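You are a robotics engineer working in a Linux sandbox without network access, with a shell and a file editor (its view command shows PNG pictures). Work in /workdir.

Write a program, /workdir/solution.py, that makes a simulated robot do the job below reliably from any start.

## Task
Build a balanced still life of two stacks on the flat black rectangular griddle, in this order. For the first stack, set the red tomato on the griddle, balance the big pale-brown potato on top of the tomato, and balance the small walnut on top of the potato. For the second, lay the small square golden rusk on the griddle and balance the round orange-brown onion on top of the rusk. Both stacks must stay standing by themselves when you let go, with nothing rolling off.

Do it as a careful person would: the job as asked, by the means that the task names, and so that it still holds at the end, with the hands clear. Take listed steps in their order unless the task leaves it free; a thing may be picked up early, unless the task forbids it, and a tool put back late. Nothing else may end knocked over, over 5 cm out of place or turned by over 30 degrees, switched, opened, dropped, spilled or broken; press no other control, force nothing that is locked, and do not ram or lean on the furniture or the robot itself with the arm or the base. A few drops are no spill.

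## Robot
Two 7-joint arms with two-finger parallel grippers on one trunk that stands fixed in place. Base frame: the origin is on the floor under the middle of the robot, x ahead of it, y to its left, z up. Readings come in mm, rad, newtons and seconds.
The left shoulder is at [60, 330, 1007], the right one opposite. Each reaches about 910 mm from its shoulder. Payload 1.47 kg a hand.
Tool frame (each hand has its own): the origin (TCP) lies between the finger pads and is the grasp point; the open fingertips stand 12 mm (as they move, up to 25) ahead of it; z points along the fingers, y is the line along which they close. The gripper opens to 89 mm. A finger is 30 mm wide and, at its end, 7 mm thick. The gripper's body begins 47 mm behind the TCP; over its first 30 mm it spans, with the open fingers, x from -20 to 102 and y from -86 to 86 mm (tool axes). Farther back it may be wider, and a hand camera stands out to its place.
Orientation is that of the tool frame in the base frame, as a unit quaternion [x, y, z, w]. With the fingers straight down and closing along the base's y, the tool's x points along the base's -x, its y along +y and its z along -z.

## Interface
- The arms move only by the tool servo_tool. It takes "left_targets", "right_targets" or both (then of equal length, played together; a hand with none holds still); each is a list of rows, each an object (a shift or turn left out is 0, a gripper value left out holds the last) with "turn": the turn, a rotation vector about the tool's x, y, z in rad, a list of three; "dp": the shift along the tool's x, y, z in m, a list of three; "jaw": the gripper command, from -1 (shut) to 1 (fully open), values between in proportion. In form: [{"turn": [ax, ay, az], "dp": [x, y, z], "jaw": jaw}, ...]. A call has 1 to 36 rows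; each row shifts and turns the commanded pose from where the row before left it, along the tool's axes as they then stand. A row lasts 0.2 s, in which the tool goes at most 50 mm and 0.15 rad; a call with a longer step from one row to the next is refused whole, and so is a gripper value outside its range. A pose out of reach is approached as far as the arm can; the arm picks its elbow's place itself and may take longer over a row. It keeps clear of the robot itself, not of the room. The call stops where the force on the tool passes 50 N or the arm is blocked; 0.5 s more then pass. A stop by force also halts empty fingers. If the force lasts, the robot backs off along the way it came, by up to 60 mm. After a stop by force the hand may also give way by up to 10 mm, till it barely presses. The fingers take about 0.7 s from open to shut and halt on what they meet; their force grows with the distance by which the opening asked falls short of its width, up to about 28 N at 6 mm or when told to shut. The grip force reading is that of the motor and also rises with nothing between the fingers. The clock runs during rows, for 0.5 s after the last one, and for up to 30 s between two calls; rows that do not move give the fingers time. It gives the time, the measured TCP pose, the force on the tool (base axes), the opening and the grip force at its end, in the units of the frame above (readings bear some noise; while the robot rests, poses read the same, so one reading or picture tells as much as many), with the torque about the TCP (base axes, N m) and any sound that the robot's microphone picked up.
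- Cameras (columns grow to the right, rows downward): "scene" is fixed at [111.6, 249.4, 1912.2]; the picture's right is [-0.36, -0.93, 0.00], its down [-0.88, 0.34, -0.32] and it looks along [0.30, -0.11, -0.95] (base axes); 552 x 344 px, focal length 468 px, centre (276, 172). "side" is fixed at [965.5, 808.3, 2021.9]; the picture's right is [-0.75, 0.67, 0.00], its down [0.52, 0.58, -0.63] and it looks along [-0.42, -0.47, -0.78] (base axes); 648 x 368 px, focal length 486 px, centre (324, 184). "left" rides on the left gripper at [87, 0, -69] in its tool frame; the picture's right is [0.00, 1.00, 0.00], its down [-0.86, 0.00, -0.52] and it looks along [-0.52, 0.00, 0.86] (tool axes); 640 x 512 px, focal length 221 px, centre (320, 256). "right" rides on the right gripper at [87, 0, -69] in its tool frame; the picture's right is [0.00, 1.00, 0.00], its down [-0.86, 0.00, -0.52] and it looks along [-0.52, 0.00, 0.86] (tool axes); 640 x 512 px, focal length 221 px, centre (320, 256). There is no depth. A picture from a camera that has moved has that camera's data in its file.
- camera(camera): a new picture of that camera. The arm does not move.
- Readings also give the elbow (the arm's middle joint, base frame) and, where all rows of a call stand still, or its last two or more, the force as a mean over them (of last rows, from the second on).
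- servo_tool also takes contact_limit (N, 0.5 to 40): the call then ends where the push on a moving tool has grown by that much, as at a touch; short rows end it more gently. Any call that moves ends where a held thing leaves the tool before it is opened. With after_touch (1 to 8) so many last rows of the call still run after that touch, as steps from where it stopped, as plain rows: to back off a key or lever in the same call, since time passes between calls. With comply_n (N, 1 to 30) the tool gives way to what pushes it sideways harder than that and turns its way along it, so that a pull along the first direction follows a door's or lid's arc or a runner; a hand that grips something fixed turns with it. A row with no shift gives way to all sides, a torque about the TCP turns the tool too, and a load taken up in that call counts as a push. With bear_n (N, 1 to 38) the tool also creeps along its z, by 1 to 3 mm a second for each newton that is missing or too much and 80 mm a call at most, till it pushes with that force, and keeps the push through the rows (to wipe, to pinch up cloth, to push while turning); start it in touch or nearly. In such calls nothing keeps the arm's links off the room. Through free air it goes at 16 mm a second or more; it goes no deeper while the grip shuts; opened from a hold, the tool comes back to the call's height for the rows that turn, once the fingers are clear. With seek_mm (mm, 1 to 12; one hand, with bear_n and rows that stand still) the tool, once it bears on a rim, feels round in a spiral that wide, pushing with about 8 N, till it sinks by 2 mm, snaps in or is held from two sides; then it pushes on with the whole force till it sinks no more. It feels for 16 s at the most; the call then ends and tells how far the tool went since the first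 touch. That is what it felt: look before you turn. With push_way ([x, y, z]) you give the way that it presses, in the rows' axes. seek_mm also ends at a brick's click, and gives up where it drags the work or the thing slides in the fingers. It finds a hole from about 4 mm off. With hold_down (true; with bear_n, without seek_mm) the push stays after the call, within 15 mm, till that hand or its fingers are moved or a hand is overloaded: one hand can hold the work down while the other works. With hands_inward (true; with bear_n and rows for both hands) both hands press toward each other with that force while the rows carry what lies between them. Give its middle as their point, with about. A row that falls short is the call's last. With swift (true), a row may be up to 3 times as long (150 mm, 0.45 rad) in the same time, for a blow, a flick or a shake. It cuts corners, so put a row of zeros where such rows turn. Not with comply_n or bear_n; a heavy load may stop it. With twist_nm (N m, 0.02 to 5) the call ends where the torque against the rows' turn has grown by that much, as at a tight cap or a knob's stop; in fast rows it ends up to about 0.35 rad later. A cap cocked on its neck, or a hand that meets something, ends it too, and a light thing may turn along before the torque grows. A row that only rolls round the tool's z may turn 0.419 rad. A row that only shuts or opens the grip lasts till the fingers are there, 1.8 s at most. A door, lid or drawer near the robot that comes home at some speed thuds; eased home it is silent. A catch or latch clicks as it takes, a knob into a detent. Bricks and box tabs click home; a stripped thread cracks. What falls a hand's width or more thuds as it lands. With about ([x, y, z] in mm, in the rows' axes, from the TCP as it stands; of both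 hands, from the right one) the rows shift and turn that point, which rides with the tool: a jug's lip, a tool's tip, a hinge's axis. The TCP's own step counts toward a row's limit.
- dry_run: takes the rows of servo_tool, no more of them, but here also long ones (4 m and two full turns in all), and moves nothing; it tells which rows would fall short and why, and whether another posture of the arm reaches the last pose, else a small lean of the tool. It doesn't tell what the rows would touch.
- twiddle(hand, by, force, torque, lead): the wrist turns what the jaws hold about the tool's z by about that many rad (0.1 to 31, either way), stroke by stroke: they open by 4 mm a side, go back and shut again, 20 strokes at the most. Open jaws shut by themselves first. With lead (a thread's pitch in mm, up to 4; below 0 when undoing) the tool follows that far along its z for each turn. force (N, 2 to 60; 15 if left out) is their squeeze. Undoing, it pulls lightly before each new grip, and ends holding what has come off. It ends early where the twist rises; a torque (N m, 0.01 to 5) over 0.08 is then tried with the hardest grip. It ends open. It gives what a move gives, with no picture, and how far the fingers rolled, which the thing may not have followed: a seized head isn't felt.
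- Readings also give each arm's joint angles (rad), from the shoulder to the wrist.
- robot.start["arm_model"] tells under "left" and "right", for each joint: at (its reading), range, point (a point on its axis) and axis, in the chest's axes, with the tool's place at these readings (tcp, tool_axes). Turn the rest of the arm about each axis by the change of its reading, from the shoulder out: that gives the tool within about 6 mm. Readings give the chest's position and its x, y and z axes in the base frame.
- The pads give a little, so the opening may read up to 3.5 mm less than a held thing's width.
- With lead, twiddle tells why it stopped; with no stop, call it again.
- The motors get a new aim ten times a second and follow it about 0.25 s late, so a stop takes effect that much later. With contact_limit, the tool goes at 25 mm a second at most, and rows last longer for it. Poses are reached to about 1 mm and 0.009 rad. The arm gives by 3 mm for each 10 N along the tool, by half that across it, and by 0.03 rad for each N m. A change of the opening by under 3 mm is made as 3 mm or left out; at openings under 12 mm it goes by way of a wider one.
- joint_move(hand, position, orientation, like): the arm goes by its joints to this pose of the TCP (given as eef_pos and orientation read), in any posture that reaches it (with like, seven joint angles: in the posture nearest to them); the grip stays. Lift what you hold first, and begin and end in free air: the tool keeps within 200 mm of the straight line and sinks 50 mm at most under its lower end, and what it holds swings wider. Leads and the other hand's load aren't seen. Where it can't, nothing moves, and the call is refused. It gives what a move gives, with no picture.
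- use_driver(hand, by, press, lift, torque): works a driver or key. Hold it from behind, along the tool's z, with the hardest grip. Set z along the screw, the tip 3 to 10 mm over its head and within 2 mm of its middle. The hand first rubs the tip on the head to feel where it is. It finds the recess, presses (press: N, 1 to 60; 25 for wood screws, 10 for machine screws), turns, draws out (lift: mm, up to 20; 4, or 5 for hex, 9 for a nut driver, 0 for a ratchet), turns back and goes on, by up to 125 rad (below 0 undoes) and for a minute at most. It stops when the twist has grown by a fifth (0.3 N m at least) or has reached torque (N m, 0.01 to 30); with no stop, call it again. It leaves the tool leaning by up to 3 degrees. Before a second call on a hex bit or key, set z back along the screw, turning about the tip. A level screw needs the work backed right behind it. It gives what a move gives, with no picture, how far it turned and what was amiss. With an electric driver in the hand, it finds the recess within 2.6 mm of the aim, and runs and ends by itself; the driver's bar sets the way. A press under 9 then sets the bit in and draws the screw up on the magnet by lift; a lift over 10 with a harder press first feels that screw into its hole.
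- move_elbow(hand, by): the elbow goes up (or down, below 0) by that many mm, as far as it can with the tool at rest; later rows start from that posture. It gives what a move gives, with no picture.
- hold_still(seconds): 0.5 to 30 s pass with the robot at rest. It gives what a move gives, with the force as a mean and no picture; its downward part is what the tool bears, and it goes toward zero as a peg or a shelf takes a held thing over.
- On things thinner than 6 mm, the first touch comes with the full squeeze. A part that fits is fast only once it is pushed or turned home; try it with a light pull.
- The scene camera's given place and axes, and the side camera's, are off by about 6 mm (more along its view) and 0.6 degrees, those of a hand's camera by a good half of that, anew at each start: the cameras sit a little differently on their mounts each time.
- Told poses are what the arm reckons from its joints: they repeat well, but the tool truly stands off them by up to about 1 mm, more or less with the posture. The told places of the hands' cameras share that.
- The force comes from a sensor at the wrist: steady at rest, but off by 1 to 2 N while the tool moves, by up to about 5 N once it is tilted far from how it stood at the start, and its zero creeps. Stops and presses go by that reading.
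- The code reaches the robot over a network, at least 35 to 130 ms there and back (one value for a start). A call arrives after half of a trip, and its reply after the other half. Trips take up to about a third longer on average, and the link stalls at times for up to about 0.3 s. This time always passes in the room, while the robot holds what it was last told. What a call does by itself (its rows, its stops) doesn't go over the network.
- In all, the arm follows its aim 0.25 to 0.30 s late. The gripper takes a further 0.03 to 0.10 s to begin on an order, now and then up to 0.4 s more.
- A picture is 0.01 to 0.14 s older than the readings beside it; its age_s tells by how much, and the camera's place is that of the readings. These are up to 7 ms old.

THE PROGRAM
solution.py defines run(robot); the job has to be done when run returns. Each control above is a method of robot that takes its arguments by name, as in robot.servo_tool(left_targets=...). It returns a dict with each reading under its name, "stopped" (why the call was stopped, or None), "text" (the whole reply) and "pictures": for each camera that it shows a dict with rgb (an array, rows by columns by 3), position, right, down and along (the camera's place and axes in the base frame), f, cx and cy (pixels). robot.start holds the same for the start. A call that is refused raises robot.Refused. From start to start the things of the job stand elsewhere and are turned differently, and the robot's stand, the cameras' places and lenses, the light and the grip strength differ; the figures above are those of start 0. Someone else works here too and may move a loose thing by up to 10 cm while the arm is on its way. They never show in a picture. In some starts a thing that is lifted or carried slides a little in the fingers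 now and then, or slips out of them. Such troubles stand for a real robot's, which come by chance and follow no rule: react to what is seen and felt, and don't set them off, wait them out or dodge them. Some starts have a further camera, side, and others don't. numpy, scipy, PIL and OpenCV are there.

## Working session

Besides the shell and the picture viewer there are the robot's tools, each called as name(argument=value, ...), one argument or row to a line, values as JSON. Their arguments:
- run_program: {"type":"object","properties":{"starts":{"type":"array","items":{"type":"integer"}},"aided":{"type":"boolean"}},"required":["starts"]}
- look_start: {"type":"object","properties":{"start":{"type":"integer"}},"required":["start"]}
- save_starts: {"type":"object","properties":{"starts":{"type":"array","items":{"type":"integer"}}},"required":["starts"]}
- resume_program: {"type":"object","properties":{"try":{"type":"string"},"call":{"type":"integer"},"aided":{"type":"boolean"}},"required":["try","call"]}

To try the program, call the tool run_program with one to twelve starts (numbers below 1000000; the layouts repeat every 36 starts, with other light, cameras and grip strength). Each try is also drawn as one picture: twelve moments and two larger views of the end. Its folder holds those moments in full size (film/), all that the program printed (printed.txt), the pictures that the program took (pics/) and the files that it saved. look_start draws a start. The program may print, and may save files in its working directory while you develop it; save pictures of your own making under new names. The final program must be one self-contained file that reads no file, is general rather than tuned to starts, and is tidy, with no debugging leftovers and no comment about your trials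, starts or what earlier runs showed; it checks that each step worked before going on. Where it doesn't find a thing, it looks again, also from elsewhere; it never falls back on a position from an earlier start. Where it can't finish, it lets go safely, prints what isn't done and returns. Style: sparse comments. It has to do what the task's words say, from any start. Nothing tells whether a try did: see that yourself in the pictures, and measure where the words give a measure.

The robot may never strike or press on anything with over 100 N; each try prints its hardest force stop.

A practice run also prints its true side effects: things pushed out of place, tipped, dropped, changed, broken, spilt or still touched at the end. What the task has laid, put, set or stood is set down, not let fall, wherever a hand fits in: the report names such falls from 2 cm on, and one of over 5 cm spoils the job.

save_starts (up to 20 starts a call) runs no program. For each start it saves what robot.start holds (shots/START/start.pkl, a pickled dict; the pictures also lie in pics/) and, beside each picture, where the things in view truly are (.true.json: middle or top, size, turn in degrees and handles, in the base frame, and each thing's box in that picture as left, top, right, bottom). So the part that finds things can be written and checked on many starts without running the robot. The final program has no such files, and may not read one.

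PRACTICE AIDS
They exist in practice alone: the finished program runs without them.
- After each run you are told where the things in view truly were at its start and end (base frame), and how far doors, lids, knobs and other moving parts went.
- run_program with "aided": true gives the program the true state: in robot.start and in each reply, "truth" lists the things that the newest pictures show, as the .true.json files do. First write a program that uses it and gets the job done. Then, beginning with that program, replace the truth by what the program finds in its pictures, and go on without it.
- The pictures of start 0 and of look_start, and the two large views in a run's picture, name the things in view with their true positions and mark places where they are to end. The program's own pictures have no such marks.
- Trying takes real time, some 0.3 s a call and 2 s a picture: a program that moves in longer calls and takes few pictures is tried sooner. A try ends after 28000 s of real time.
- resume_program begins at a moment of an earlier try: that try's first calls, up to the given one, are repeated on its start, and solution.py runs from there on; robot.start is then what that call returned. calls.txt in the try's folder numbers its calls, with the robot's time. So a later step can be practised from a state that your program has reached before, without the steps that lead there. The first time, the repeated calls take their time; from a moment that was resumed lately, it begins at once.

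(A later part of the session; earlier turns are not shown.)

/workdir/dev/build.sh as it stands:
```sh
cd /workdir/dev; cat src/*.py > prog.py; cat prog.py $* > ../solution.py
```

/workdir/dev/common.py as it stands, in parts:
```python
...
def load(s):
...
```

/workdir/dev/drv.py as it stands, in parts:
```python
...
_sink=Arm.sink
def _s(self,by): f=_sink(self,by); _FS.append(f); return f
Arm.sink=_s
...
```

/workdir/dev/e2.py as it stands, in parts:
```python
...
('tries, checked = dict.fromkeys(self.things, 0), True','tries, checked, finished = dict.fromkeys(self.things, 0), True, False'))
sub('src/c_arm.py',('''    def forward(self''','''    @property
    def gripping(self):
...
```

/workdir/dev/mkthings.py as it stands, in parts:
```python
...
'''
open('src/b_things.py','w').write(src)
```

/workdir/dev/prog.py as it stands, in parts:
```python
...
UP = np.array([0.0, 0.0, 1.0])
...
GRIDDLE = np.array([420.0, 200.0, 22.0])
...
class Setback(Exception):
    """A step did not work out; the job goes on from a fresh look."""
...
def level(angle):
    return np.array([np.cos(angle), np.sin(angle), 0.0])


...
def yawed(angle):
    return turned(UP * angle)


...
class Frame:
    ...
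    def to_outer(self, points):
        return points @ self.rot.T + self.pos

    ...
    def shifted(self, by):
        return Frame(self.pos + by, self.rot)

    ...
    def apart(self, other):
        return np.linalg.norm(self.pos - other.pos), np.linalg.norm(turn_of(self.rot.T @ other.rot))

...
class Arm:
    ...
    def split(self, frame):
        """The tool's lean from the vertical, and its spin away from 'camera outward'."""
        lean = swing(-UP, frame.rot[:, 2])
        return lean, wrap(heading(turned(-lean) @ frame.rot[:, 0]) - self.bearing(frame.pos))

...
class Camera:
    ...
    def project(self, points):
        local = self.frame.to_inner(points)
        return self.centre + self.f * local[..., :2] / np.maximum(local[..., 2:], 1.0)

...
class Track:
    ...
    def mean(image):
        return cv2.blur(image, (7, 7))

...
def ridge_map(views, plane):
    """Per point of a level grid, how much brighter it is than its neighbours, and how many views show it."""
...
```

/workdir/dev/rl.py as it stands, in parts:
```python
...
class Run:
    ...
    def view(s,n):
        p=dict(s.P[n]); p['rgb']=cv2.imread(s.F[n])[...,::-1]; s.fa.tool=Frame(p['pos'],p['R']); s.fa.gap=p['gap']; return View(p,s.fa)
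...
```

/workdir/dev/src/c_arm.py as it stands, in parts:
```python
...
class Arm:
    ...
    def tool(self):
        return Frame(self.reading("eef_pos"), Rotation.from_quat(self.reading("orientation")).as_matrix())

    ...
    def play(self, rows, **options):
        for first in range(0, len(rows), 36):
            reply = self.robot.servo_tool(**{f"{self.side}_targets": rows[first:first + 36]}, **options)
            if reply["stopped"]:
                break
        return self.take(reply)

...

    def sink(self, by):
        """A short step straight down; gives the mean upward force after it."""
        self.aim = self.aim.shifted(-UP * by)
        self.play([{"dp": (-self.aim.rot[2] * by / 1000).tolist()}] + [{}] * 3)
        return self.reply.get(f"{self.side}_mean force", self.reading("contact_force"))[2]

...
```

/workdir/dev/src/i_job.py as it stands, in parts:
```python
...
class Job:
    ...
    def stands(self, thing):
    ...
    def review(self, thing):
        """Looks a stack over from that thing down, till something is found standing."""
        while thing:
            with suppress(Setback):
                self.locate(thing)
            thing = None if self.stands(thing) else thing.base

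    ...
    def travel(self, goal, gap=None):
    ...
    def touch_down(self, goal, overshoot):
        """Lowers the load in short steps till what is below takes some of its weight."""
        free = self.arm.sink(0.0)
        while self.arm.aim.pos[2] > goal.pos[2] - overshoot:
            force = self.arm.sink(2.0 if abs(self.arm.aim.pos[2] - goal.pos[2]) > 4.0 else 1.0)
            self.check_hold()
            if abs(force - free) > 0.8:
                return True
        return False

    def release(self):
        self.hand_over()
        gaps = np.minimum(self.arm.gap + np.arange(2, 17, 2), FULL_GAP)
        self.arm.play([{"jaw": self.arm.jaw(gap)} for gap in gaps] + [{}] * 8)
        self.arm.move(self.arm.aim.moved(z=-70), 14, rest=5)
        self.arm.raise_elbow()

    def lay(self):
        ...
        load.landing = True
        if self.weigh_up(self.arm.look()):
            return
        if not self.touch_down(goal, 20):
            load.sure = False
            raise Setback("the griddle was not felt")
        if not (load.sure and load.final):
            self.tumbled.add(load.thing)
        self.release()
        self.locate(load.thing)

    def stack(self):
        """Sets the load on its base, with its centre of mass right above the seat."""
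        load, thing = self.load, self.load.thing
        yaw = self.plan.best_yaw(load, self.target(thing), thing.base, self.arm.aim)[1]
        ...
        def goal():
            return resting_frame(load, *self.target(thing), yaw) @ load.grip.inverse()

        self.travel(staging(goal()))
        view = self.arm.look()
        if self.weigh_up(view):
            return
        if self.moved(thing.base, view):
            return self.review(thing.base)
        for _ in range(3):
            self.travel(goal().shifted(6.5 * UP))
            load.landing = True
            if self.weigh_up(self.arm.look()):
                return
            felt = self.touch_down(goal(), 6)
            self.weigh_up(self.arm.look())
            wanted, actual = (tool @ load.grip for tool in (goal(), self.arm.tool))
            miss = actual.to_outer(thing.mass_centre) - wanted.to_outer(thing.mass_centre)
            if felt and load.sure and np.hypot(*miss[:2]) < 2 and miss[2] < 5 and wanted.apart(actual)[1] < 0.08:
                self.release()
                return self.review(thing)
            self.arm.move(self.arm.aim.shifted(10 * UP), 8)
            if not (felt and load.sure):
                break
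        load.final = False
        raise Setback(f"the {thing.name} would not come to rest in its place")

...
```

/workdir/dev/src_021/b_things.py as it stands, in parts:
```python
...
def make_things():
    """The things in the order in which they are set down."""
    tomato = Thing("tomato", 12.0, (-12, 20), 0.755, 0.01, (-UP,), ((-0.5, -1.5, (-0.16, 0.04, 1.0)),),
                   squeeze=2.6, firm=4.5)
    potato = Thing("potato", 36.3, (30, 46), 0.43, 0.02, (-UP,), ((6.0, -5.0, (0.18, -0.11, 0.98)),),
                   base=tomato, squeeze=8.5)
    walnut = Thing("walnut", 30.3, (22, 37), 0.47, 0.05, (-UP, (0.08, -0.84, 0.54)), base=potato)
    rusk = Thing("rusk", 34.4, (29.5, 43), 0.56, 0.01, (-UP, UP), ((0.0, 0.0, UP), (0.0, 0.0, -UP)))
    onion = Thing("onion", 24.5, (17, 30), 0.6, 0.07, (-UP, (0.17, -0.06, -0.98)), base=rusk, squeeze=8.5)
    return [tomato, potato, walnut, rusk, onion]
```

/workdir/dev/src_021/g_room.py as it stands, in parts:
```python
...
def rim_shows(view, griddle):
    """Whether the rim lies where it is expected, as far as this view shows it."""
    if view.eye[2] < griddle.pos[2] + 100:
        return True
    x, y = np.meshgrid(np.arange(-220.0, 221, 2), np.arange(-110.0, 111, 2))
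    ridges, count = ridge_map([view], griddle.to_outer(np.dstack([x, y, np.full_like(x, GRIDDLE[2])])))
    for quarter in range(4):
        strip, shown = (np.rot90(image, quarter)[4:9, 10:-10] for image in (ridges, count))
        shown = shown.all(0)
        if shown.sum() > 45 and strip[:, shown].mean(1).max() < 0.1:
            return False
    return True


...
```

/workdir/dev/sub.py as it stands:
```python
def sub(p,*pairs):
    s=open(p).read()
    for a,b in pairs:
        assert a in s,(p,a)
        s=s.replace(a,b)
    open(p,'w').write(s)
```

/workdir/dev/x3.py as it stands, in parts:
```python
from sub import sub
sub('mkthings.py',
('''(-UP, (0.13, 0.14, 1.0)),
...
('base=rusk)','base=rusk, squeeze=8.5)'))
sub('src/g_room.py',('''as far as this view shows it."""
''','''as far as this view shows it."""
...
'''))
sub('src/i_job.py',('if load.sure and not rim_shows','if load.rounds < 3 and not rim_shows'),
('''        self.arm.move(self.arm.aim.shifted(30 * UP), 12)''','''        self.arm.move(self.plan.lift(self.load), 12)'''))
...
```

```bash
cd /workdir/dev; grep -n "(-0.5, -1.5" *.py src/*.py | cut -c1-120; cat > /tmp/ed.py <<'EOF'
import sys; sys.path.insert(0,'/workdir/dev')
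from sub import sub
sub('src/c_arm.py',
('''    def sink(self, by):
        """A short step straight down; gives the mean upward force after it."""
        self.aim = self.aim.shifted(-UP * by)
        self.play([{"dp": (-self.aim.rot[2] * by / 1000).tolist()}] + [{}] * 3)
''','''    def sink(self, by, place):
        """A short step down that also steers the tool over that place; gives the mean upward force after it."""
        step = np.r_[0.7 * np.clip(place - self.tool.pos, -3, 3)[:2], -by]
        self.aim = self.aim.shifted(step)
        self.play([{"dp": (step @ self.aim.rot / 1000).tolist()}] + [{}] * 3)
'''))
sub('src/i_job.py',
('''        free = self.arm.sink(0.0)
''','''        free = self.arm.sink(0.0, goal.pos)
'''),
('''> 4.0 else 1.0)
''','''> 4.0 else 1.0, goal.pos)
'''),
('''        for _ in range(3):
            self.travel(goal().shifted(6.5 * UP))''','''        for leeway in (1.2, 1.5, 2.0):
            self.travel(goal().shifted(6.5 * UP))'''),
('''            if felt and load.sure and np.hypot(*miss[:2]) < 2 and miss[2] < 5 and wanted.apart(actual)[1] < 0.08:
''','''            seated = np.hypot(*miss[:2]) < leeway and miss[2] < 5 and wanted.apart(actual)[1] < 0.08
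            if felt and load.sure and seated:
'''))
sub('drv.py',('def _s(self,by): f=_sink(self,by)','def _s(self,*a): f=_sink(self,*a)'))
for f in ('mkthings.py','src/b_things.py'): sub(f,('((-0.5, -1.5, (-0.16','((-2.0, -1.4, (-0.16'))
EOF
python /tmp/ed.py; sh build.sh drv.py; python -c "import prog"; grep -n "sink(" src/*.py drop.py flip.py
```

```text
e1.py:39:''','''    tomato = Thing("tomato", 12.0, (-12, 20), 0.755, 0.01, (-UP,), ((-0.5, -1.5, (-0.16, 0.04, 1.0)),), 
mkthings.py:74:    tomato = Thing("tomato", 12.0, (-12, 20), 0.755, 0.01, (-UP,), ((-0.5, -1.5, (-0.16, 0.04, 1.0)),),
prog.py:246:    tomato = Thing("tomato", 12.0, (-12, 20), 0.755, 0.01, (-UP,), ((-0.5, -1.5, (-0.16, 0.04, 1.0)),),
src/b_things.py:112:    tomato = Thing("tomato", 12.0, (-12, 20), 0.755, 0.01, (-UP,), ((-0.5, -1.5, (-0.16, 0.04, 1.0))
src/c_arm.py:151:    def sink(self, by, place):
src/i_job.py:364:        free = self.arm.sink(0.0, goal.pos)
src/i_job.py:366:            force = self.arm.sink(2.0 if abs(self.arm.aim.pos[2] - goal.pos[2]) > 4.0 else 1.0, goal.pos)
```

```bash
cd /workdir/runs; sed -n '/study #6[0-9] True rusk/,/study #7[0-9] True rusk/p' 024_start251/log.txt | cut -c1-200 | head -30; echo; grep -n -B8 -A12 refind 024_start231/log.txt | cut -c1-200; echo; grep -A6 -B3 "study #49 False" 024_start229/log.txt | cut -c1-200
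```

```text
 547  289 study #62 True rusk at [ 748.2 -282.4  901.5] yaw -92 tilt 0 n3 e0.70 lean 0 
 548  289 grasp rusk spin 63 tilt 25 roll 0 spare 16 hold (0, 0) turn 0 of 0 flat [ 567.9 -306.4  892.6]
 555  293 moved #63 False rusk at [ 748.4 -282.3  901.4] yaw -92 tilt 0 n4 e0.74
 559  295 moved #64 False rusk at [ 748.5 -282.2  901.3] yaw -92 tilt 0 n5 e0.75
 563  298 moved #65 False rusk at [ 748.5 -282.2  901.3] yaw -93 tilt 0 n6 e1.01
 569  301 set_gap 39.5 -> 39.1 F 0.1
 571  302 set_gap 42.4 -> 42.5 F 0.0
 573  304 set_gap 38.3 -> 38.4 F 0.1
 576  305 set_gap 41.7 -> 41.3 F 0.1
 579  307 set_gap 36.9 -> 37.2 F 0.0
 581  308 set_gap 40.5 -> 40.3 F 0.0
 584  310 set_gap 35.1 -> 36.0 F 0.4
 586  311 set_gap 39.3 -> 40.1 F 0.0
 588  313 set_gap 33.1 -> 36.0 F 5.4
 593  315 weigh_up #66 SLID UNSURE at [ 748.6 -280.2  926.1] yaw -112 tilt 8 e0.66 sh 0.64 grip [-7.5 -0.3 23.9] F18.4 gap 36.0
 593  315 route from 950 via [960, 960] -> [ 538. -357.  966.]
 603  320 weigh_up #67 UNSURE at [ 539.6 -352.4  940.1] yaw -119 tilt 7 e0.66 sh 0.64 grip [-7.5 -0.3 23.9] F18.8 gap 36.0
 606  321 weigh_up #68 UNSURE at [ 567.4 -305.1  929.7] yaw -119 tilt 7 e0.66 sh 0.64 grip [-7.5 -0.3 23.9] F18.5 gap 36.0
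 644  338 touch_down True off [-0.1  0.7  3.2] F [-0.5 -0.4 -0.4 -0.3 -0.3 -0.4 -0.4 -0.4 -0.5 -0.4 -0.2  1.8]
 644  338 release rusk 
 695  370 study #72 True rusk at [ 567.4 -307.   905.4] yaw 59 tilt 0 n4 e1.29 lean 0 

63- 619  327 moved #65 False rusk at [ 793.  -219.5  901.6] yaw -152 tilt 0 n6 e0.97
64- 624  330 set_gap 31.9 -> 35.9 F 17.1
65- 629  332 weigh_up #66 at [ 792.9 -217.6  931.3] yaw -152 tilt 1 e0.27 sh 0.62 grip [-6.  -0.1 22.4] F17.1 gap 35.9
66- 629  332 route from 952 via [977, 977] -> [ 553. -330.  961.]
67- 644  338 weigh_up #67 at [ 558.2 -318.5  940. ] yaw -120 tilt 1 e0.38 sh 0.62 0.64 grip [-5.7 -0.2 22.4] F17.3 gap 35.9
68- 645  338 route from 961 via [1061, 1061] -> [ 386.  -74. 1205.]
69- 668  349 route from 1198 via [1208, 1208] -> [ 490. -158. 1233.]
70- 683  356 route from 1227 via [1192] -> [ 603. -224. 1183.]
71: 698  361 refind_griddle [ 556.7 -218.9  889.8]
72- 701  361 weigh_up #74 at [ 621.  -315.1 1156. ] yaw -178 tilt 17 e0.36 sh 0.64 0.62 grip [-5.4 -0.2 21.9] F16.7 gap 35.9
73- 710  366 weigh_up #75 at [ 570.1 -305.5  939.6] yaw -119 tilt 1 e0.50 sh 0.64 0.64 grip [-5.6 -0.4 22.4] F17.4 gap 35.9
74- 710  366 route from 960 via [943] -> [ 594. -271.  933.]
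75- 718  368 weigh_up #76 at [ 598.6 -262.2  913.5] yaw -119 tilt 2 e0.32 sh 0.64 0.65 grip [-5.6 -0.6 22.4] F16.6 gap 35.9
76- 738  379 touch_down True off [-0.3 -1.1  1.3] F [-0.4 -0.5 -0.4 -0.5 -0.5 -0.3  2.1]
77- 738  379 release rusk 
78- 772  397 study #79 True rusk at [ 598.8 -262.8  906.2] yaw 59 tilt 0 n3 e0.74 lean 0 
79- 788  407 study #82 True onion at [ 859.4 -303.   919.3] yaw -112 tilt 9 n3 e0.99 lean 0 
80- 789  407 grasp onion spin -33 tilt 42 roll 0 spare 16 hold (0, 0) turn 0 of 0 flat [ 598.8 -262.8  918.2]
81- 796  411 moved #83 False onion at [ 859.4 -303.1  919.3] yaw -112 tilt 9 n4 e0.96
82- 800  413 moved #84 False onion at [ 859.5 -303.2  919.2] yaw -112 tilt 9 n5 e0.95
83- 805  416 moved #85 False onion at [ 859.5 -303.2  919.4] yaw -112 tilt 9 n6 e0.94

 420  224 release potato 
 454  244 study #46 True potato at [437.9 233.8 961.5] yaw 90 tilt 8 n3 e1.33 lean 8 
 462  249 elbow [ -50.  447. 1258.] [-16.1 -57.1  12. ] tool [0.2 0.1 0.1] 0.002 1.3s None
 491  266 study #49 False walnut at [269.1 337.4 905.5] yaw 0 tilt 1 n16 e0.86 
 528  289 study #53 True walnut at [281.7 240.4 905.8] yaw 4 tilt 1 n3 e1.03 lean 1 
 528  289 grasp walnut spin 34 tilt 0 roll 0 spare 16 hold (0, 0) turn 0 of 1 flat [440.4 237.4 983.7]
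 542  297 moved #54 False walnut at [281.7 240.4 905.9] yaw 4 tilt 1 n4 e1.01
 546  300 moved #55 False walnut at [281.8 240.5 905.8] yaw 4 tilt 1 n5 e1.02
 551  302 moved #56 False walnut at [281.8 240.5 905.8] yaw 5 tilt 2 n6 e1.01
 555  305 set_gap 26.8 -> 30.7 F 17.6
```

```bash
cd /workdir/runs; grep -h "survey griddle" 024_*/log.txt | cut -c1-120; grep -c refind 01[3-9]*/log.txt 02*/log.txt | grep -v ":0"; cd ../dev; python - <<'EOF'
from rl import *
R=Run('024_start231'); v=R.view(67)
G=Frame(*pickle.load(open(R.d+'/room.pkl','rb'))['griddle']); print(G.pos,np.degrees(G.yaw),v.eye)
im=cv2.imread(R.F[67])
for g,c in ((G,(0,255,0)),(Frame(np.array([557.,-220,890]),yawed(np.radians(135))),(0,0,255))):
    x, y = np.meshgrid(np.arange(-220.0, 221, 2), np.arange(-110.0, 111, 2))
    ridges, count = ridge_map([v], g.to_outer(np.dstack([x, y, np.full_like(x, GRIDDLE[2])])))
    for quarter in range(4):
        strip, shown = (np.rot90(image, quarter)[0:13, 10:-10] for image in (ridges, count))
        shown = shown[4:9].all(0)
        if shown.sum(): print(quarter,shown.sum(),strip[:,shown].mean(1))
    corners = np.array([[1, 1, 2], [-1, 1, 2], [-1, -1, 2], [1, -1, 2]]) * (GRIDDLE-[4,4,0]) / 2
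    rim = np.vstack([np.linspace(a, b, 30) for a, b in zip(corners, np.roll(corners, 1, axis=0))])
    for p in v.camera.project(g.to_outer(rim)):
        if np.abs(p).max()<2000: cv2.circle(im,tuple(p.round().astype(int).tolist()),1,c,-1)
cv2.imwrite('v.png',cv2.resize(im,None,fx=1.5,fy=1.5))
EOF
```

```text
 155   81 survey griddle (array([548.6, 177.7, 889.2]), np.float64(0.0))
 165   87 survey griddle (array([548.7, 187.9, 890.5]), np.float64(0.0))
 162   89 survey griddle (array([549.4, 236.1, 890.3]), np.float64(0.0))
 164   84 survey griddle (array([ 550.2, -223.4,  889.8]), np.float64(135.5))
 156   79 survey griddle (array([ 550.6, -223.5,  890.6]), np.float64(135.0))
 168   94 survey griddle (array([551.2, 221.1, 890.2]), np.float64(176.0))
 150   80 survey griddle (array([ 591.6, -183.4,  890. ]), np.float64(135.0))
 140   73 survey griddle (array([ 518.4, -256.9,  888.6]), np.float64(135.0))
017_start11/log.txt:1
018_start20/log.txt:10
019_start15/log.txt:3
019_start25/log.txt:2
019_start4/log.txt:1
019_start8/log.txt:2
020_start33/log.txt:1
021_start65/log.txt:120
024_start231/log.txt:1
[ 550.24 -223.42  889.78] 135.5 [ 559.9 -315.7 1070.5]
0 201 [ 0.4   0.46  0.   -0.43 -0.31 -0.07 -0.14 -0.36 -0.42 -0.13  0.35  0.4   0.31]
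1 47 [ 0.    0.02  0.02  0.01  0.05  0.09  0.1   0.04 -0.04 -0.04 -0.01 -0.04 -0.02]
2 96 [ 0.08  0.04  0.01 -0.01  0.01 -0.02  0.    0.14  0.51  0.55  0.52 -0.49 -0.54]
3 81 [ 0.38  0.21 -0.1  -0.2  -0.11  0.06  0.3   0.02 -0.11 -0.22 -0.42 -0.17  0.52]
0 201 [ 0.22  0.14  0.09  0.25  0.27 -0.04 -0.01 -0.38 -0.25 -0.04 -0.18 -0.4  -0.42]
1 53 [ 0.   -0.01 -0.    0.09  0.14  0.14 -0.06 -0.08 -0.06 -0.01 -0.03 -0.01 -0.02]
2 102 [ 0.14  0.04 -0.01  0.08  0.48  0.6   0.5  -0.52 -0.51 -0.52 -0.52  0.36  0.49]
3 83 [ 0.43  0.19 -0.02 -0.04 -0.12 -0.15 -0.36  0.35  0.17 -0.14 -0.13 -0.37 -0.38]
```

View /workdir/dev/v.png

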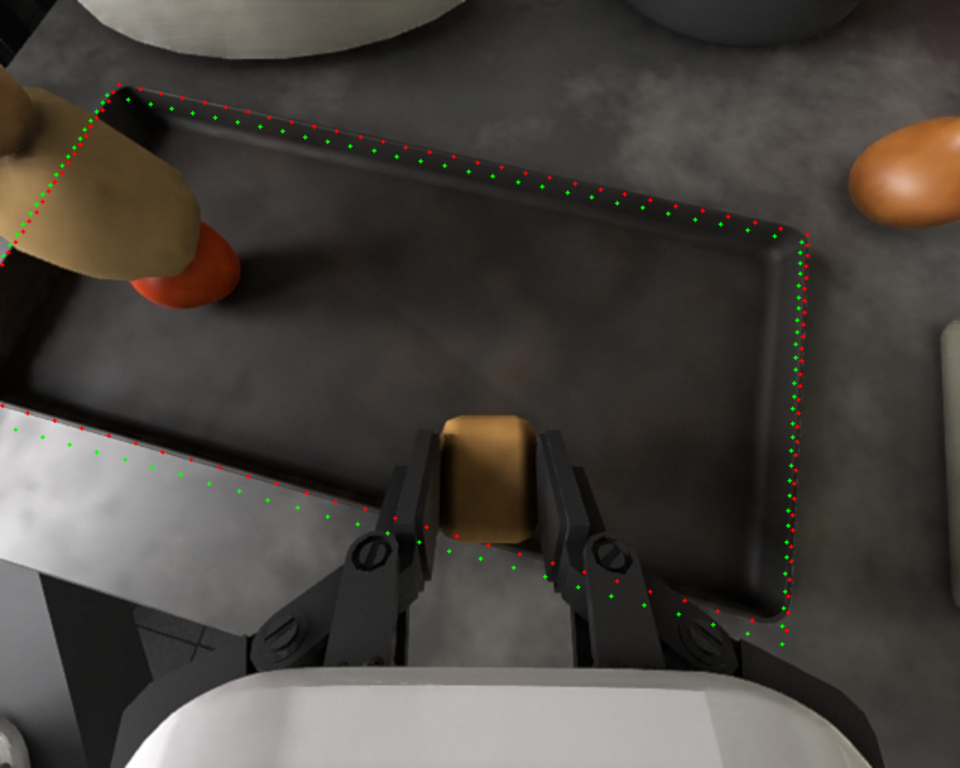

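```bash
cd /workdir/dev; cat > t_rim.py <<'EOF'
from rl import *
rng=np.random.default_rng(0); out=[]; moved=0
def score(view,g,half,hide):
    x, y = np.meshgrid(np.arange(-220.0, 221, 2), np.arange(-110.0, 111, 2))
    ridges, count = ridge_map([view], g.to_outer(np.dstack([x, y, np.full_like(x, GRIDDLE[2])])))
    r=[]
    for quarter in range(4):
        strip, shown = (np.rot90(image, quarter)[6-half:7+half, 10:-10] for image in (ridges, count))
        shown = shown.all(0)
        if shown.sum() > hide: r.append(strip[:, shown].mean(1).max())
    return min(r,default=1)
V=[(2,45),(5,45),(5,60),(6,60)]
for d in sorted(glob.glob('/workdir/runs/01[7-9]*/pics.pkl')+glob.glob('/workdir/runs/02[0-4]*/pics.pkl')):
    d=d.split('/')[3]
    try: R=Run(d); G=Frame(*pickle.load(open(R.d+'/room.pkl','rb'))['griddle'])
    except Exception as e: continue
    c=[t['centre'] for p in R.P for t in p['truth'] or [] if t['name']=='iron griddle']
    if c and np.ptp(c,axis=0).max()>3: print(d,'griddle moved',c[0],c[-1]); continue
    for n,p in enumerate(R.P):
        if p['tag']=='lay' and R.P[n-1]['tag']!='lay':
            v=R.view(n)
            if v.eye[2]<990: continue
            row=[[score(v,G,*k) for k in V]]
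            for dist in (40,90):
                g=G.shifted(dist*level(rng.uniform(0,6.3))); row.append([score(v,g,*k) for k in V])
            out.append(row)
out=np.array(out); print(len(out))
for i,k in enumerate(V):
    for thr in (0.06,0.1,0.15,0.2): print(k,thr,'alarm rate: unmoved %.3f  40mm %.2f  90mm %.2f'%tuple((out[:,:,i]<thr).mean(0)))
EOF
python t_rim.py
```

```text
204
(2, 45) 0.06 alarm rate: unmoved 0.054  40mm 0.61  90mm 0.80
(2, 45) 0.1 alarm rate: unmoved 0.078  40mm 0.84  90mm 0.95
(2, 45) 0.15 alarm rate: unmoved 0.157  40mm 0.92  90mm 0.98
(2, 45) 0.2 alarm rate: unmoved 0.225  40mm 0.94  90mm 0.98
(5, 45) 0.06 alarm rate: unmoved 0.000  40mm 0.25  90mm 0.56
(5, 45) 0.1 alarm rate: unmoved 0.000  40mm 0.59  90mm 0.89
(5, 45) 0.15 alarm rate: unmoved 0.034  40mm 0.80  90mm 0.94
(5, 45) 0.2 alarm rate: unmoved 0.083  40mm 0.87  90mm 0.95
(5, 60) 0.06 alarm rate: unmoved 0.000  40mm 0.25  90mm 0.50
(5, 60) 0.1 alarm rate: unmoved 0.000  40mm 0.57  90mm 0.81
(5, 60) 0.15 alarm rate: unmoved 0.029  40mm 0.75  90mm 0.89
(5, 60) 0.2 alarm rate: unmoved 0.069  40mm 0.81  90mm 0.91
(6, 60) 0.06 alarm rate: unmoved 0.000  40mm 0.17  90mm 0.41
(6, 60) 0.1 alarm rate: unmoved 0.000  40mm 0.45  90mm 0.75
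(6, 60) 0.15 alarm rate: unmoved 0.025  40mm 0.67  90mm 0.87
(6, 60) 0.2 alarm rate: unmoved 0.034  40mm 0.74  90mm 0.90
```

```bash
cd /workdir/dev; python - <<'EOF'
from sub import sub
sub('src/g_room.py',('[4:9, 10:-10]','[1:12, 10:-10]'))
EOF
sh build.sh drv.py; cat src/d_view.py src/e_find.py src/f_fit.py; awk 'length>120{print FILENAME": "FNR": "length}' src/*.py
```

```text
# ---------------------------------------------------------------- pictures

@dataclass(eq=False)
class Camera:
    """Where a picture was taken from; a hand's camera is corrected by that arm's lens error."""

    told: Frame
    f: float
    centre: np.ndarray
    arm: Arm = None

    @property
    def frame(self):
        return self.told @ Frame().nudged(self.arm.lens_error[:6]) if self.arm else self.told

    def project(self, points):
        local = self.frame.to_inner(points)
        return self.centre + self.f * local[..., :2] / np.maximum(local[..., 2:], 1.0)

    def sights(self, pixels):
        flat = (np.asarray(pixels, float) - self.centre) / self.f
        return unit(np.concatenate([flat, np.ones_like(flat[..., :1])], axis=-1))

    def rays(self, pixels):
        return self.sights(pixels) @ self.frame.rot.T


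class View:
    """A picture with its camera; a hand's view also knows what the gripper hides."""

    def __init__(self, picture, arm=None):
        axes = np.stack([picture["right"], picture["down"], picture["along"]], axis=1)
        self.camera = Camera(Frame(np.array(picture["position"], float), axes), picture["f"],
                             np.array([picture["cx"], picture["cy"]]) - 0.5, arm)
        self.eye, self.raw = self.camera.told.pos, picture["rgb"]
        self.tool = arm.tool if arm else None
        sample = self.raw[::3, ::3].reshape(-1, 3).astype(np.float32)
        sample = sample[(sample.max(1) < 245) & (sample.mean(1) > 30)]
        self.cast = np.median(sample / sample.mean(1, keepdims=True), axis=0) if len(sample) else np.float32(1)
        self.unhidden = np.ones(self.raw.shape[:2], np.uint8)
        if arm:
            self.unhidden -= self.cover([self.tool.to_outer(box) for box in box_corners(hand_boxes(arm.gap)[:6])], 3)
            self.unhidden[int(picture["cy"] + 0.62 * picture["f"]):] = 0

    def cover(self, bodies, grow=0):
        """Mask of the pixels that these convex bodies take up."""
        mask = np.zeros_like(self.unhidden)
        for points in bodies:
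            depth = self.camera.frame.to_inner(points)[:, 2]
            if (depth > 10).sum() > 2:
                pixels = np.clip(self.camera.project(points[depth > 10]), -3000, 3000)
                cv2.fillConvexPoly(mask, cv2.convexHull(np.round(pixels).astype(np.int32)), 1)
        return cv2.dilate(mask, np.ones((2 * grow + 1,) * 2, np.uint8)) if grow else mask

    def balanced(self):
        return self.raw / self.cast

    def shades(self):
        """Log brightness, with the unhidden mask as a second channel."""
        return np.dstack([cv2.GaussianBlur(np.log(self.balanced().mean(2) + 12), (0, 0), 0.9), self.unhidden])

    @lru_cache(maxsize=2)
    def colours(self):
        """Hue in degrees, saturation and chroma."""
        smooth = cv2.GaussianBlur(self.balanced(), (0, 0), 0.7)
        hue, saturation, value = cv2.split(cv2.cvtColor(smooth, cv2.COLOR_RGB2HSV))
        return (hue + 180) % 360 - 180, saturation * value / (value + 4), saturation * value


def hand_boxes(gap):
    """The hand as boxes in the tool frame: fingers first, then links, body, camera and wrist."""
    half, tip = gap / 2, fingertip(gap)
    right = [([-15.5, half, tip - 52], [15.5, half + 7, tip]),
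             ([-10, half, tip - 52], [10, half + 14, tip - 8]),
             ([-19, half - 6, tip - 75], [19, half + 26, tip - 48])]
    left = [([lo[0], -hi[1], lo[2]], [hi[0], -lo[1], hi[2]]) for lo, hi in right]
    rest = [([-20, -min(86, half + 48), -85], [20, min(86, half + 48), -47]),
            ([-40, -70, -155], [40, 70, -72]),
            ([62, -24, -100], [108, 24, -47]),
            ([0, -14, -160], [80, 14, -85]),
            ([-48, -48, -300], [48, 48, -150])]
    return np.array(right + left + rest, float)


def box_corners(boxes):
    return boxes[:, :1] + CORNERS * (boxes[:, 1:] - boxes[:, :1])


# ---------------------------------------------------------------- finding the things

@dataclass
class Blob:
    camera: Camera
    ray: np.ndarray
    width: float
    mismatch: float

    def doubt(self, thing, place):
        """How badly this blob fits the thing if it stands at that place."""
        offset = place - self.camera.frame.pos
        distance = max(offset @ self.ray, 1.0)
        aside = np.linalg.norm(offset - distance * self.ray) / (5 + 0.012 * distance)
        return self.mismatch + aside ** 2 + (np.log(self.width * distance / thing.width) / 0.15) ** 2

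    def points_at(self, track):
        return np.linalg.norm(np.cross(track.frame.pos - self.camera.frame.pos, self.ray)) < 0.4 * track.thing.width

    def on_plane(self, height):
        origin = self.camera.frame.pos
        return origin + self.ray * (height - origin[2]) / min(self.ray[2], -0.05)


def colour_mask(thing, view, leeway=0.0):
    hue, saturation, chroma = view.colours()
    mask = ((hue > thing.hues[0] - leeway) & (hue < thing.hues[1] + leeway) & (chroma > 9)
            & (saturation > (0.55 - 0.015 * leeway) * thing.saturation))
    return cv2.morphologyEx(mask.astype(np.uint8), cv2.MORPH_OPEN, np.ones((3, 3), np.uint8))


def find_blobs(thing, view):
    count, labels, stats, _ = cv2.connectedComponentsWithStats(colour_mask(thing, view), connectivity=4)
    edges = cv2.morphologyEx(np.pad(view.unhidden, 1), cv2.MORPH_GRADIENT, np.ones((3, 3)))[1:-1, 1:-1]
    hue, saturation, _ = view.colours()
    blobs = []
    for k in np.flatnonzero(stats[1:, cv2.CC_STAT_AREA] >= 20) + 1:
        rows, columns = np.nonzero(labels == k)
        if edges[rows, columns].sum() > 0.35 * np.sqrt(len(rows)):
            continue
        hull = cv2.convexHull(np.c_[columns, rows].astype(np.int32))
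        area = cv2.contourArea(hull) + cv2.arcLength(hull, True) / 2
        rays = view.camera.rays(np.c_[columns, rows])
        solid = (rays @ view.camera.frame.rot[:, 2]) ** 3 / view.camera.f ** 2
        ray = unit(solid @ rays)
        spread = np.linalg.eigvalsh(np.cov(rays.T, aweights=solid))
        mismatch = (((np.median(hue[rows, columns]) - thing.hue) / 2.2) ** 2
                    + ((np.median(saturation[rows, columns]) - thing.saturation) / 0.06) ** 2
                    + (max(0.0, np.sqrt(spread[2] / max(spread[1], 1e-12)) - 1.6) / 0.2) ** 2
                    + (max(0.0, 0.85 - len(rows) / area) / 0.08) ** 2)
        if mismatch < 20:
            blobs.append(Blob(view.camera, ray, 2 * np.sqrt(solid.mean() * area / np.pi), mismatch))
    return blobs


def crossing(blobs):
    origins = [b.camera.frame.pos for b in blobs]
    across = [np.eye(3) - np.outer(b.ray, b.ray) for b in blobs]
    return np.linalg.solve(sum(across) + 1e-6 * np.eye(3), sum(a @ o for a, o in zip(across, origins)))


def backing(thing, blobs, place):
    """Sums over the views how well each bears out the thing at that place."""
    best = {}
    for blob in blobs:
        best[blob.camera] = max(best.get(blob.camera, 0.0), 1 - blob.doubt(thing, place) / 22)
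    return sum(best.values())


def gather_blobs(things, views):
    blobs = {thing: [] for thing in things}
    for view, thing in product(views, things):
        blobs[thing] += find_blobs(thing, view)
    return blobs


def counter_height(blobs):
    """The level on which the things stand, from those that two views agree on."""
    levels = []
    for thing, own in blobs.items():
        places = [crossing(pair) for pair in combinations(own, 2) if abs(pair[0].ray @ pair[1].ray) < 0.99]
        scores = [backing(thing, own, place) for place in places]
        if scores and max(scores) > 1.1:
            levels.append(places[int(np.argmax(scores))][2] - thing.rest_height)
    return float(np.median(levels)) if len(levels) >= 2 else None


def likeliest_places(blobs, ground, taken=()):
    """Gives each thing the free place that the views bear out best, the surest first."""
    guesses = []
    for thing, own in blobs.items():
        for blob in own:
            place = blob.on_plane(ground + thing.rest_height)
            guesses.append((backing(thing, own, place), thing, place))
    places = {}
    for score, thing, place in sorted(guesses, key=lambda guess: -guess[0]):
        free = all(np.linalg.norm(place - other) > 28 for other in [*taken, *places.values()])
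        if score > 0.45 and free and thing not in places:
            places[thing] = place
    return places


# ---------------------------------------------------------------- exact poses from outlines

@dataclass
class Outline:
    camera: Camera
    rays: np.ndarray
    share: float


def trace(thing, view, frame, others, slack):
    """The free part of the thing's outline, looked for within slack of that frame."""
    depth = view.camera.frame.to_inner(frame.pos)[2]
    if depth < 50:
        return None
    scale = view.camera.f / depth
    body = [frame.to_outer(thing.shape)]
    free = view.unhidden & (1 - view.cover(others, 3)) & view.cover(body, int(slack * scale) + 7)
    free[[0, -1]], free[:, [0, -1]] = 0, 0
    count, labels = cv2.connectedComponents(colour_mask(thing, view, 7.0) & free, connectivity=4)
    overlap = np.bincount(labels[view.cover(body) > 0], minlength=count + 1)[1:]
    if overlap.max() < 25:
        return None
    blob = (labels == overlap.argmax() + 1).astype(np.uint8)
    contour = max(cv2.findContours(blob, cv2.RETR_EXTERNAL, cv2.CHAIN_APPROX_NONE)[0], key=len)[:, 0]
    smooth = ndimage.gaussian_filter1d(contour.astype(float), 2.5, axis=0, mode="wrap")
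    outward = unit((np.roll(smooth, 1, axis=0) - np.roll(smooth, -1, axis=0))[:, ::-1] * [1, -1] + 1e-9)
    offsets = np.arange(-5, 5.01, 0.25)
    probes = (smooth[:, None] + offsets[:, None] * outward[:, None]).astype(np.float32)
    warmth = cv2.remap(view.balanced() @ np.float32([1, 0, -1]), probes, None, cv2.INTER_LINEAR)
    fall = -ndimage.gaussian_filter(warmth, (1.0, 2.5), order=(0, 1), mode=("wrap", "nearest")) * 4
    peak = offsets[fall.argmax(1)]
    weight = np.maximum(fall - 0.5 * fall.max(1, keepdims=True), 0) * (abs(offsets - peak[:, None]) < 2) + 1e-9
    edge = smooth + outward * (weight @ offsets / weight.sum(1))[:, None]
    good = (fall.max(1) > 3.5) & (abs(peak) < 3.6) & (cv2.erode(free, np.ones((5, 5)))[tuple(contour.T[::-1])] > 0)
    if good.sum() < 15:
        return None
    hull = cv2.convexHull(edge[good].astype(np.float32))
    inset = np.array([cv2.pointPolygonTest(hull, tuple(point), True) for point in edge[good]])
    points = edge[good][inset < 0.6 + 0.3 * scale]
    share = min(1.0, len(points) / (2.8 * thing.width * scale))
    return Outline(view.camera, view.camera.sights(points[::len(points) // 130 + 1]), share)


class Track:
    """One stay of a thing at one place: its outlines, the frame that fits them and what was expected."""

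    def __init__(self, thing, frame, spread, outlines=()):
        self.thing, self.frame, self.expected = thing, frame, frame
        self.spread, self.outlines = np.array(spread), list(outlines)
        self.cost = self.error = np.inf

    @property
    def body(self):
        return self.frame.to_outer(self.thing.shape)

    @property
    def skin(self):
        return self.frame.to_outer(self.thing.skin)

    def misfit(self, outline):
        """How far the outline lies outside the body, with its slopes by pose and by lens error."""
        camera, rays = outline.camera.frame, outline.rays
        local = camera.to_inner(self.body)
        flat = local[:, :2] / np.maximum(local[:, 2:], 1.0)
        rim = local[cv2.convexHull(flat.astype(np.float32), returnPoints=False)[:, 0]]
        along = np.roll(rim, -1, axis=0) - rim
        normals = unit(np.cross(along, rim) + 1e-12)
        nearest = (rays @ normals.T).argmax(1)
        rim, along, normals = rim[nearest], along[nearest], normals[nearest]
        across = np.cross(rays, normals)
        touch = rim + along * np.clip(-(rim * across).sum(1) / ((along * across).sum(1) + 1e-9), 0, 1)[:, None]
        pixel = touch[:, 2] / outline.camera.f
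        error = (rays * normals).sum(1) * np.linalg.norm(touch, axis=1) - outline.camera.arm.lens_error[6] * pixel
        outward = normals @ camera.rot.T
        lever = camera.to_outer(touch) - self.frame.pos
        return error, np.c_[-outward, np.cross(outward, lever), normals, np.cross(touch, normals), -pixel]

    def equations(self, softness):
        """Robust normal equations; each picture may be shifted and swollen a little by itself."""
        offset = np.r_[self.frame.pos - self.expected.pos, turn_of(self.frame.rot @ self.expected.rot.T)]
        matrix, vector = np.zeros((13, 13)), np.zeros(13)
        matrix[:6, :6], vector[:6] = np.diag(self.spread ** -2.0), offset / self.spread ** 2
        self.cost, errors = vector[:6] @ offset, []
        for outline in self.outlines:
            error, slopes = self.misfit(outline)
            pixel = -slopes[:, 12].mean()
            noise = np.hypot(0.17, 0.15 * pixel)
            worth = 20 * outline.share / len(error) / noise ** 2
            own = slopes[:, [6, 7, 12]] * [0.35 + 0.1 * pixel, 0.35 + 0.1 * pixel, 0.2]
            rest = error
            for scale in (softness + 0.6 + noise, softness + 1.6 * noise):
                weight = worth / (1 + (rest / scale) ** 2)
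                solver = np.linalg.solve(own.T * weight @ own + np.eye(3), own.T * weight)
                rest = error - own @ (solver @ error)
            matrix += slopes.T * weight @ (slopes - own @ (solver @ slopes))
            vector += slopes.T * weight @ rest
            self.cost += worth * scale ** 2 * np.log1p((rest / scale) ** 2).sum() + np.sum((solver @ error) ** 2)
            errors.append(np.percentile(abs(rest), 70) / noise)
        self.error = np.median(errors) if errors else np.inf
        return matrix, vector

    def fit(self, softening=(6, 3, 2, 1, 0.5, 0.2, 0, 0, 0)):
        for softness in softening:
            matrix, vector = self.equations(softness)
            self.frame = self.frame.nudged(-np.linalg.solve(matrix[:6, :6], vector[:6]))
        self.equations(0)
        return self


def calibrate(arm, tracks):
    """Fits the hand camera's error together with the poses of the things that it has seen."""
    for softness in (2, 1, 0.5, 0.2, 0, 0):
        matrix, vector, parts = np.diag(LENS_SPREAD ** -2), arm.lens_error / LENS_SPREAD ** 2, []
        for track in tracks:
            m, v = track.equations(softness)
            parts.append(np.linalg.solve(m[:6, :6], np.c_[m[:6, 6:], v[:6]]))
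            matrix += m[6:, 6:] - m[6:, :6] @ parts[-1][:, :7]
            vector += v[6:] - m[6:, :6] @ parts[-1][:, 7]
        step = -np.linalg.solve(matrix, vector)
        arm.lens_error = arm.lens_error + step
        for track, part in zip(tracks, parts):
            track.frame = track.frame.nudged(-part @ np.r_[step, 1])


def best_of(thing, place, outlines, turns, spread):
    nearest = sorted(outlines, key=lambda o: np.linalg.norm(o.camera.told.pos - place) / np.sqrt(o.share))[:5]
    tracks = [Track(thing, Frame(place, rot), spread, nearest).fit((5, 2, 1, 0.5)) for rot in turns]
    tracks = sorted(tracks, key=lambda track: track.cost)[:4 + len(turns) // 30]
    return min((Track(thing, Frame(place, track.expected.rot), spread, outlines).fit() for track in tracks),
               key=lambda track: track.cost)


def upright_pose(thing, place, outlines, height_spread):
    turns = [yawed(angle) for angle in np.arange(18) * np.pi / 9]
    return best_of(thing, place, outlines, turns, [30, 30, height_spread, thing.wobble, thing.wobble, 1.0])


def resting_pose(thing, place, outlines, tumbled):
    """Upright, unless another pose fits clearly better; less is asked if the thing may have tumbled."""
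    upright = upright_pose(thing, place, outlines, 2.5)
    if upright.error < 1.15 and not tumbled:
        return upright
    turns = [yawed(k * np.pi / 4) @ turned(swing(way, UP)) for way in directions(36) for k in range(8)]
    lying = best_of(thing, place, outlines, turns, [30, 30, 30, 1, 1, 1])
    return lying if lying.cost < (0.9 if tumbled else 0.7) * upright.cost - 8 else upright
```

```bash
cd /workdir/dev; python - <<'EOF'
from sub import sub
sub('src/i_job.py',('''                self.release()
                return self.review(thing)
''','''                self.release()
                self.review(thing)
                if not self.stands(thing):
                    raise Setback(f"the {thing.name} did not stay in its place")
                return
'''))
EOF
sh build.sh drv.py; python -c "import prog"
```

```text
(no output)
```

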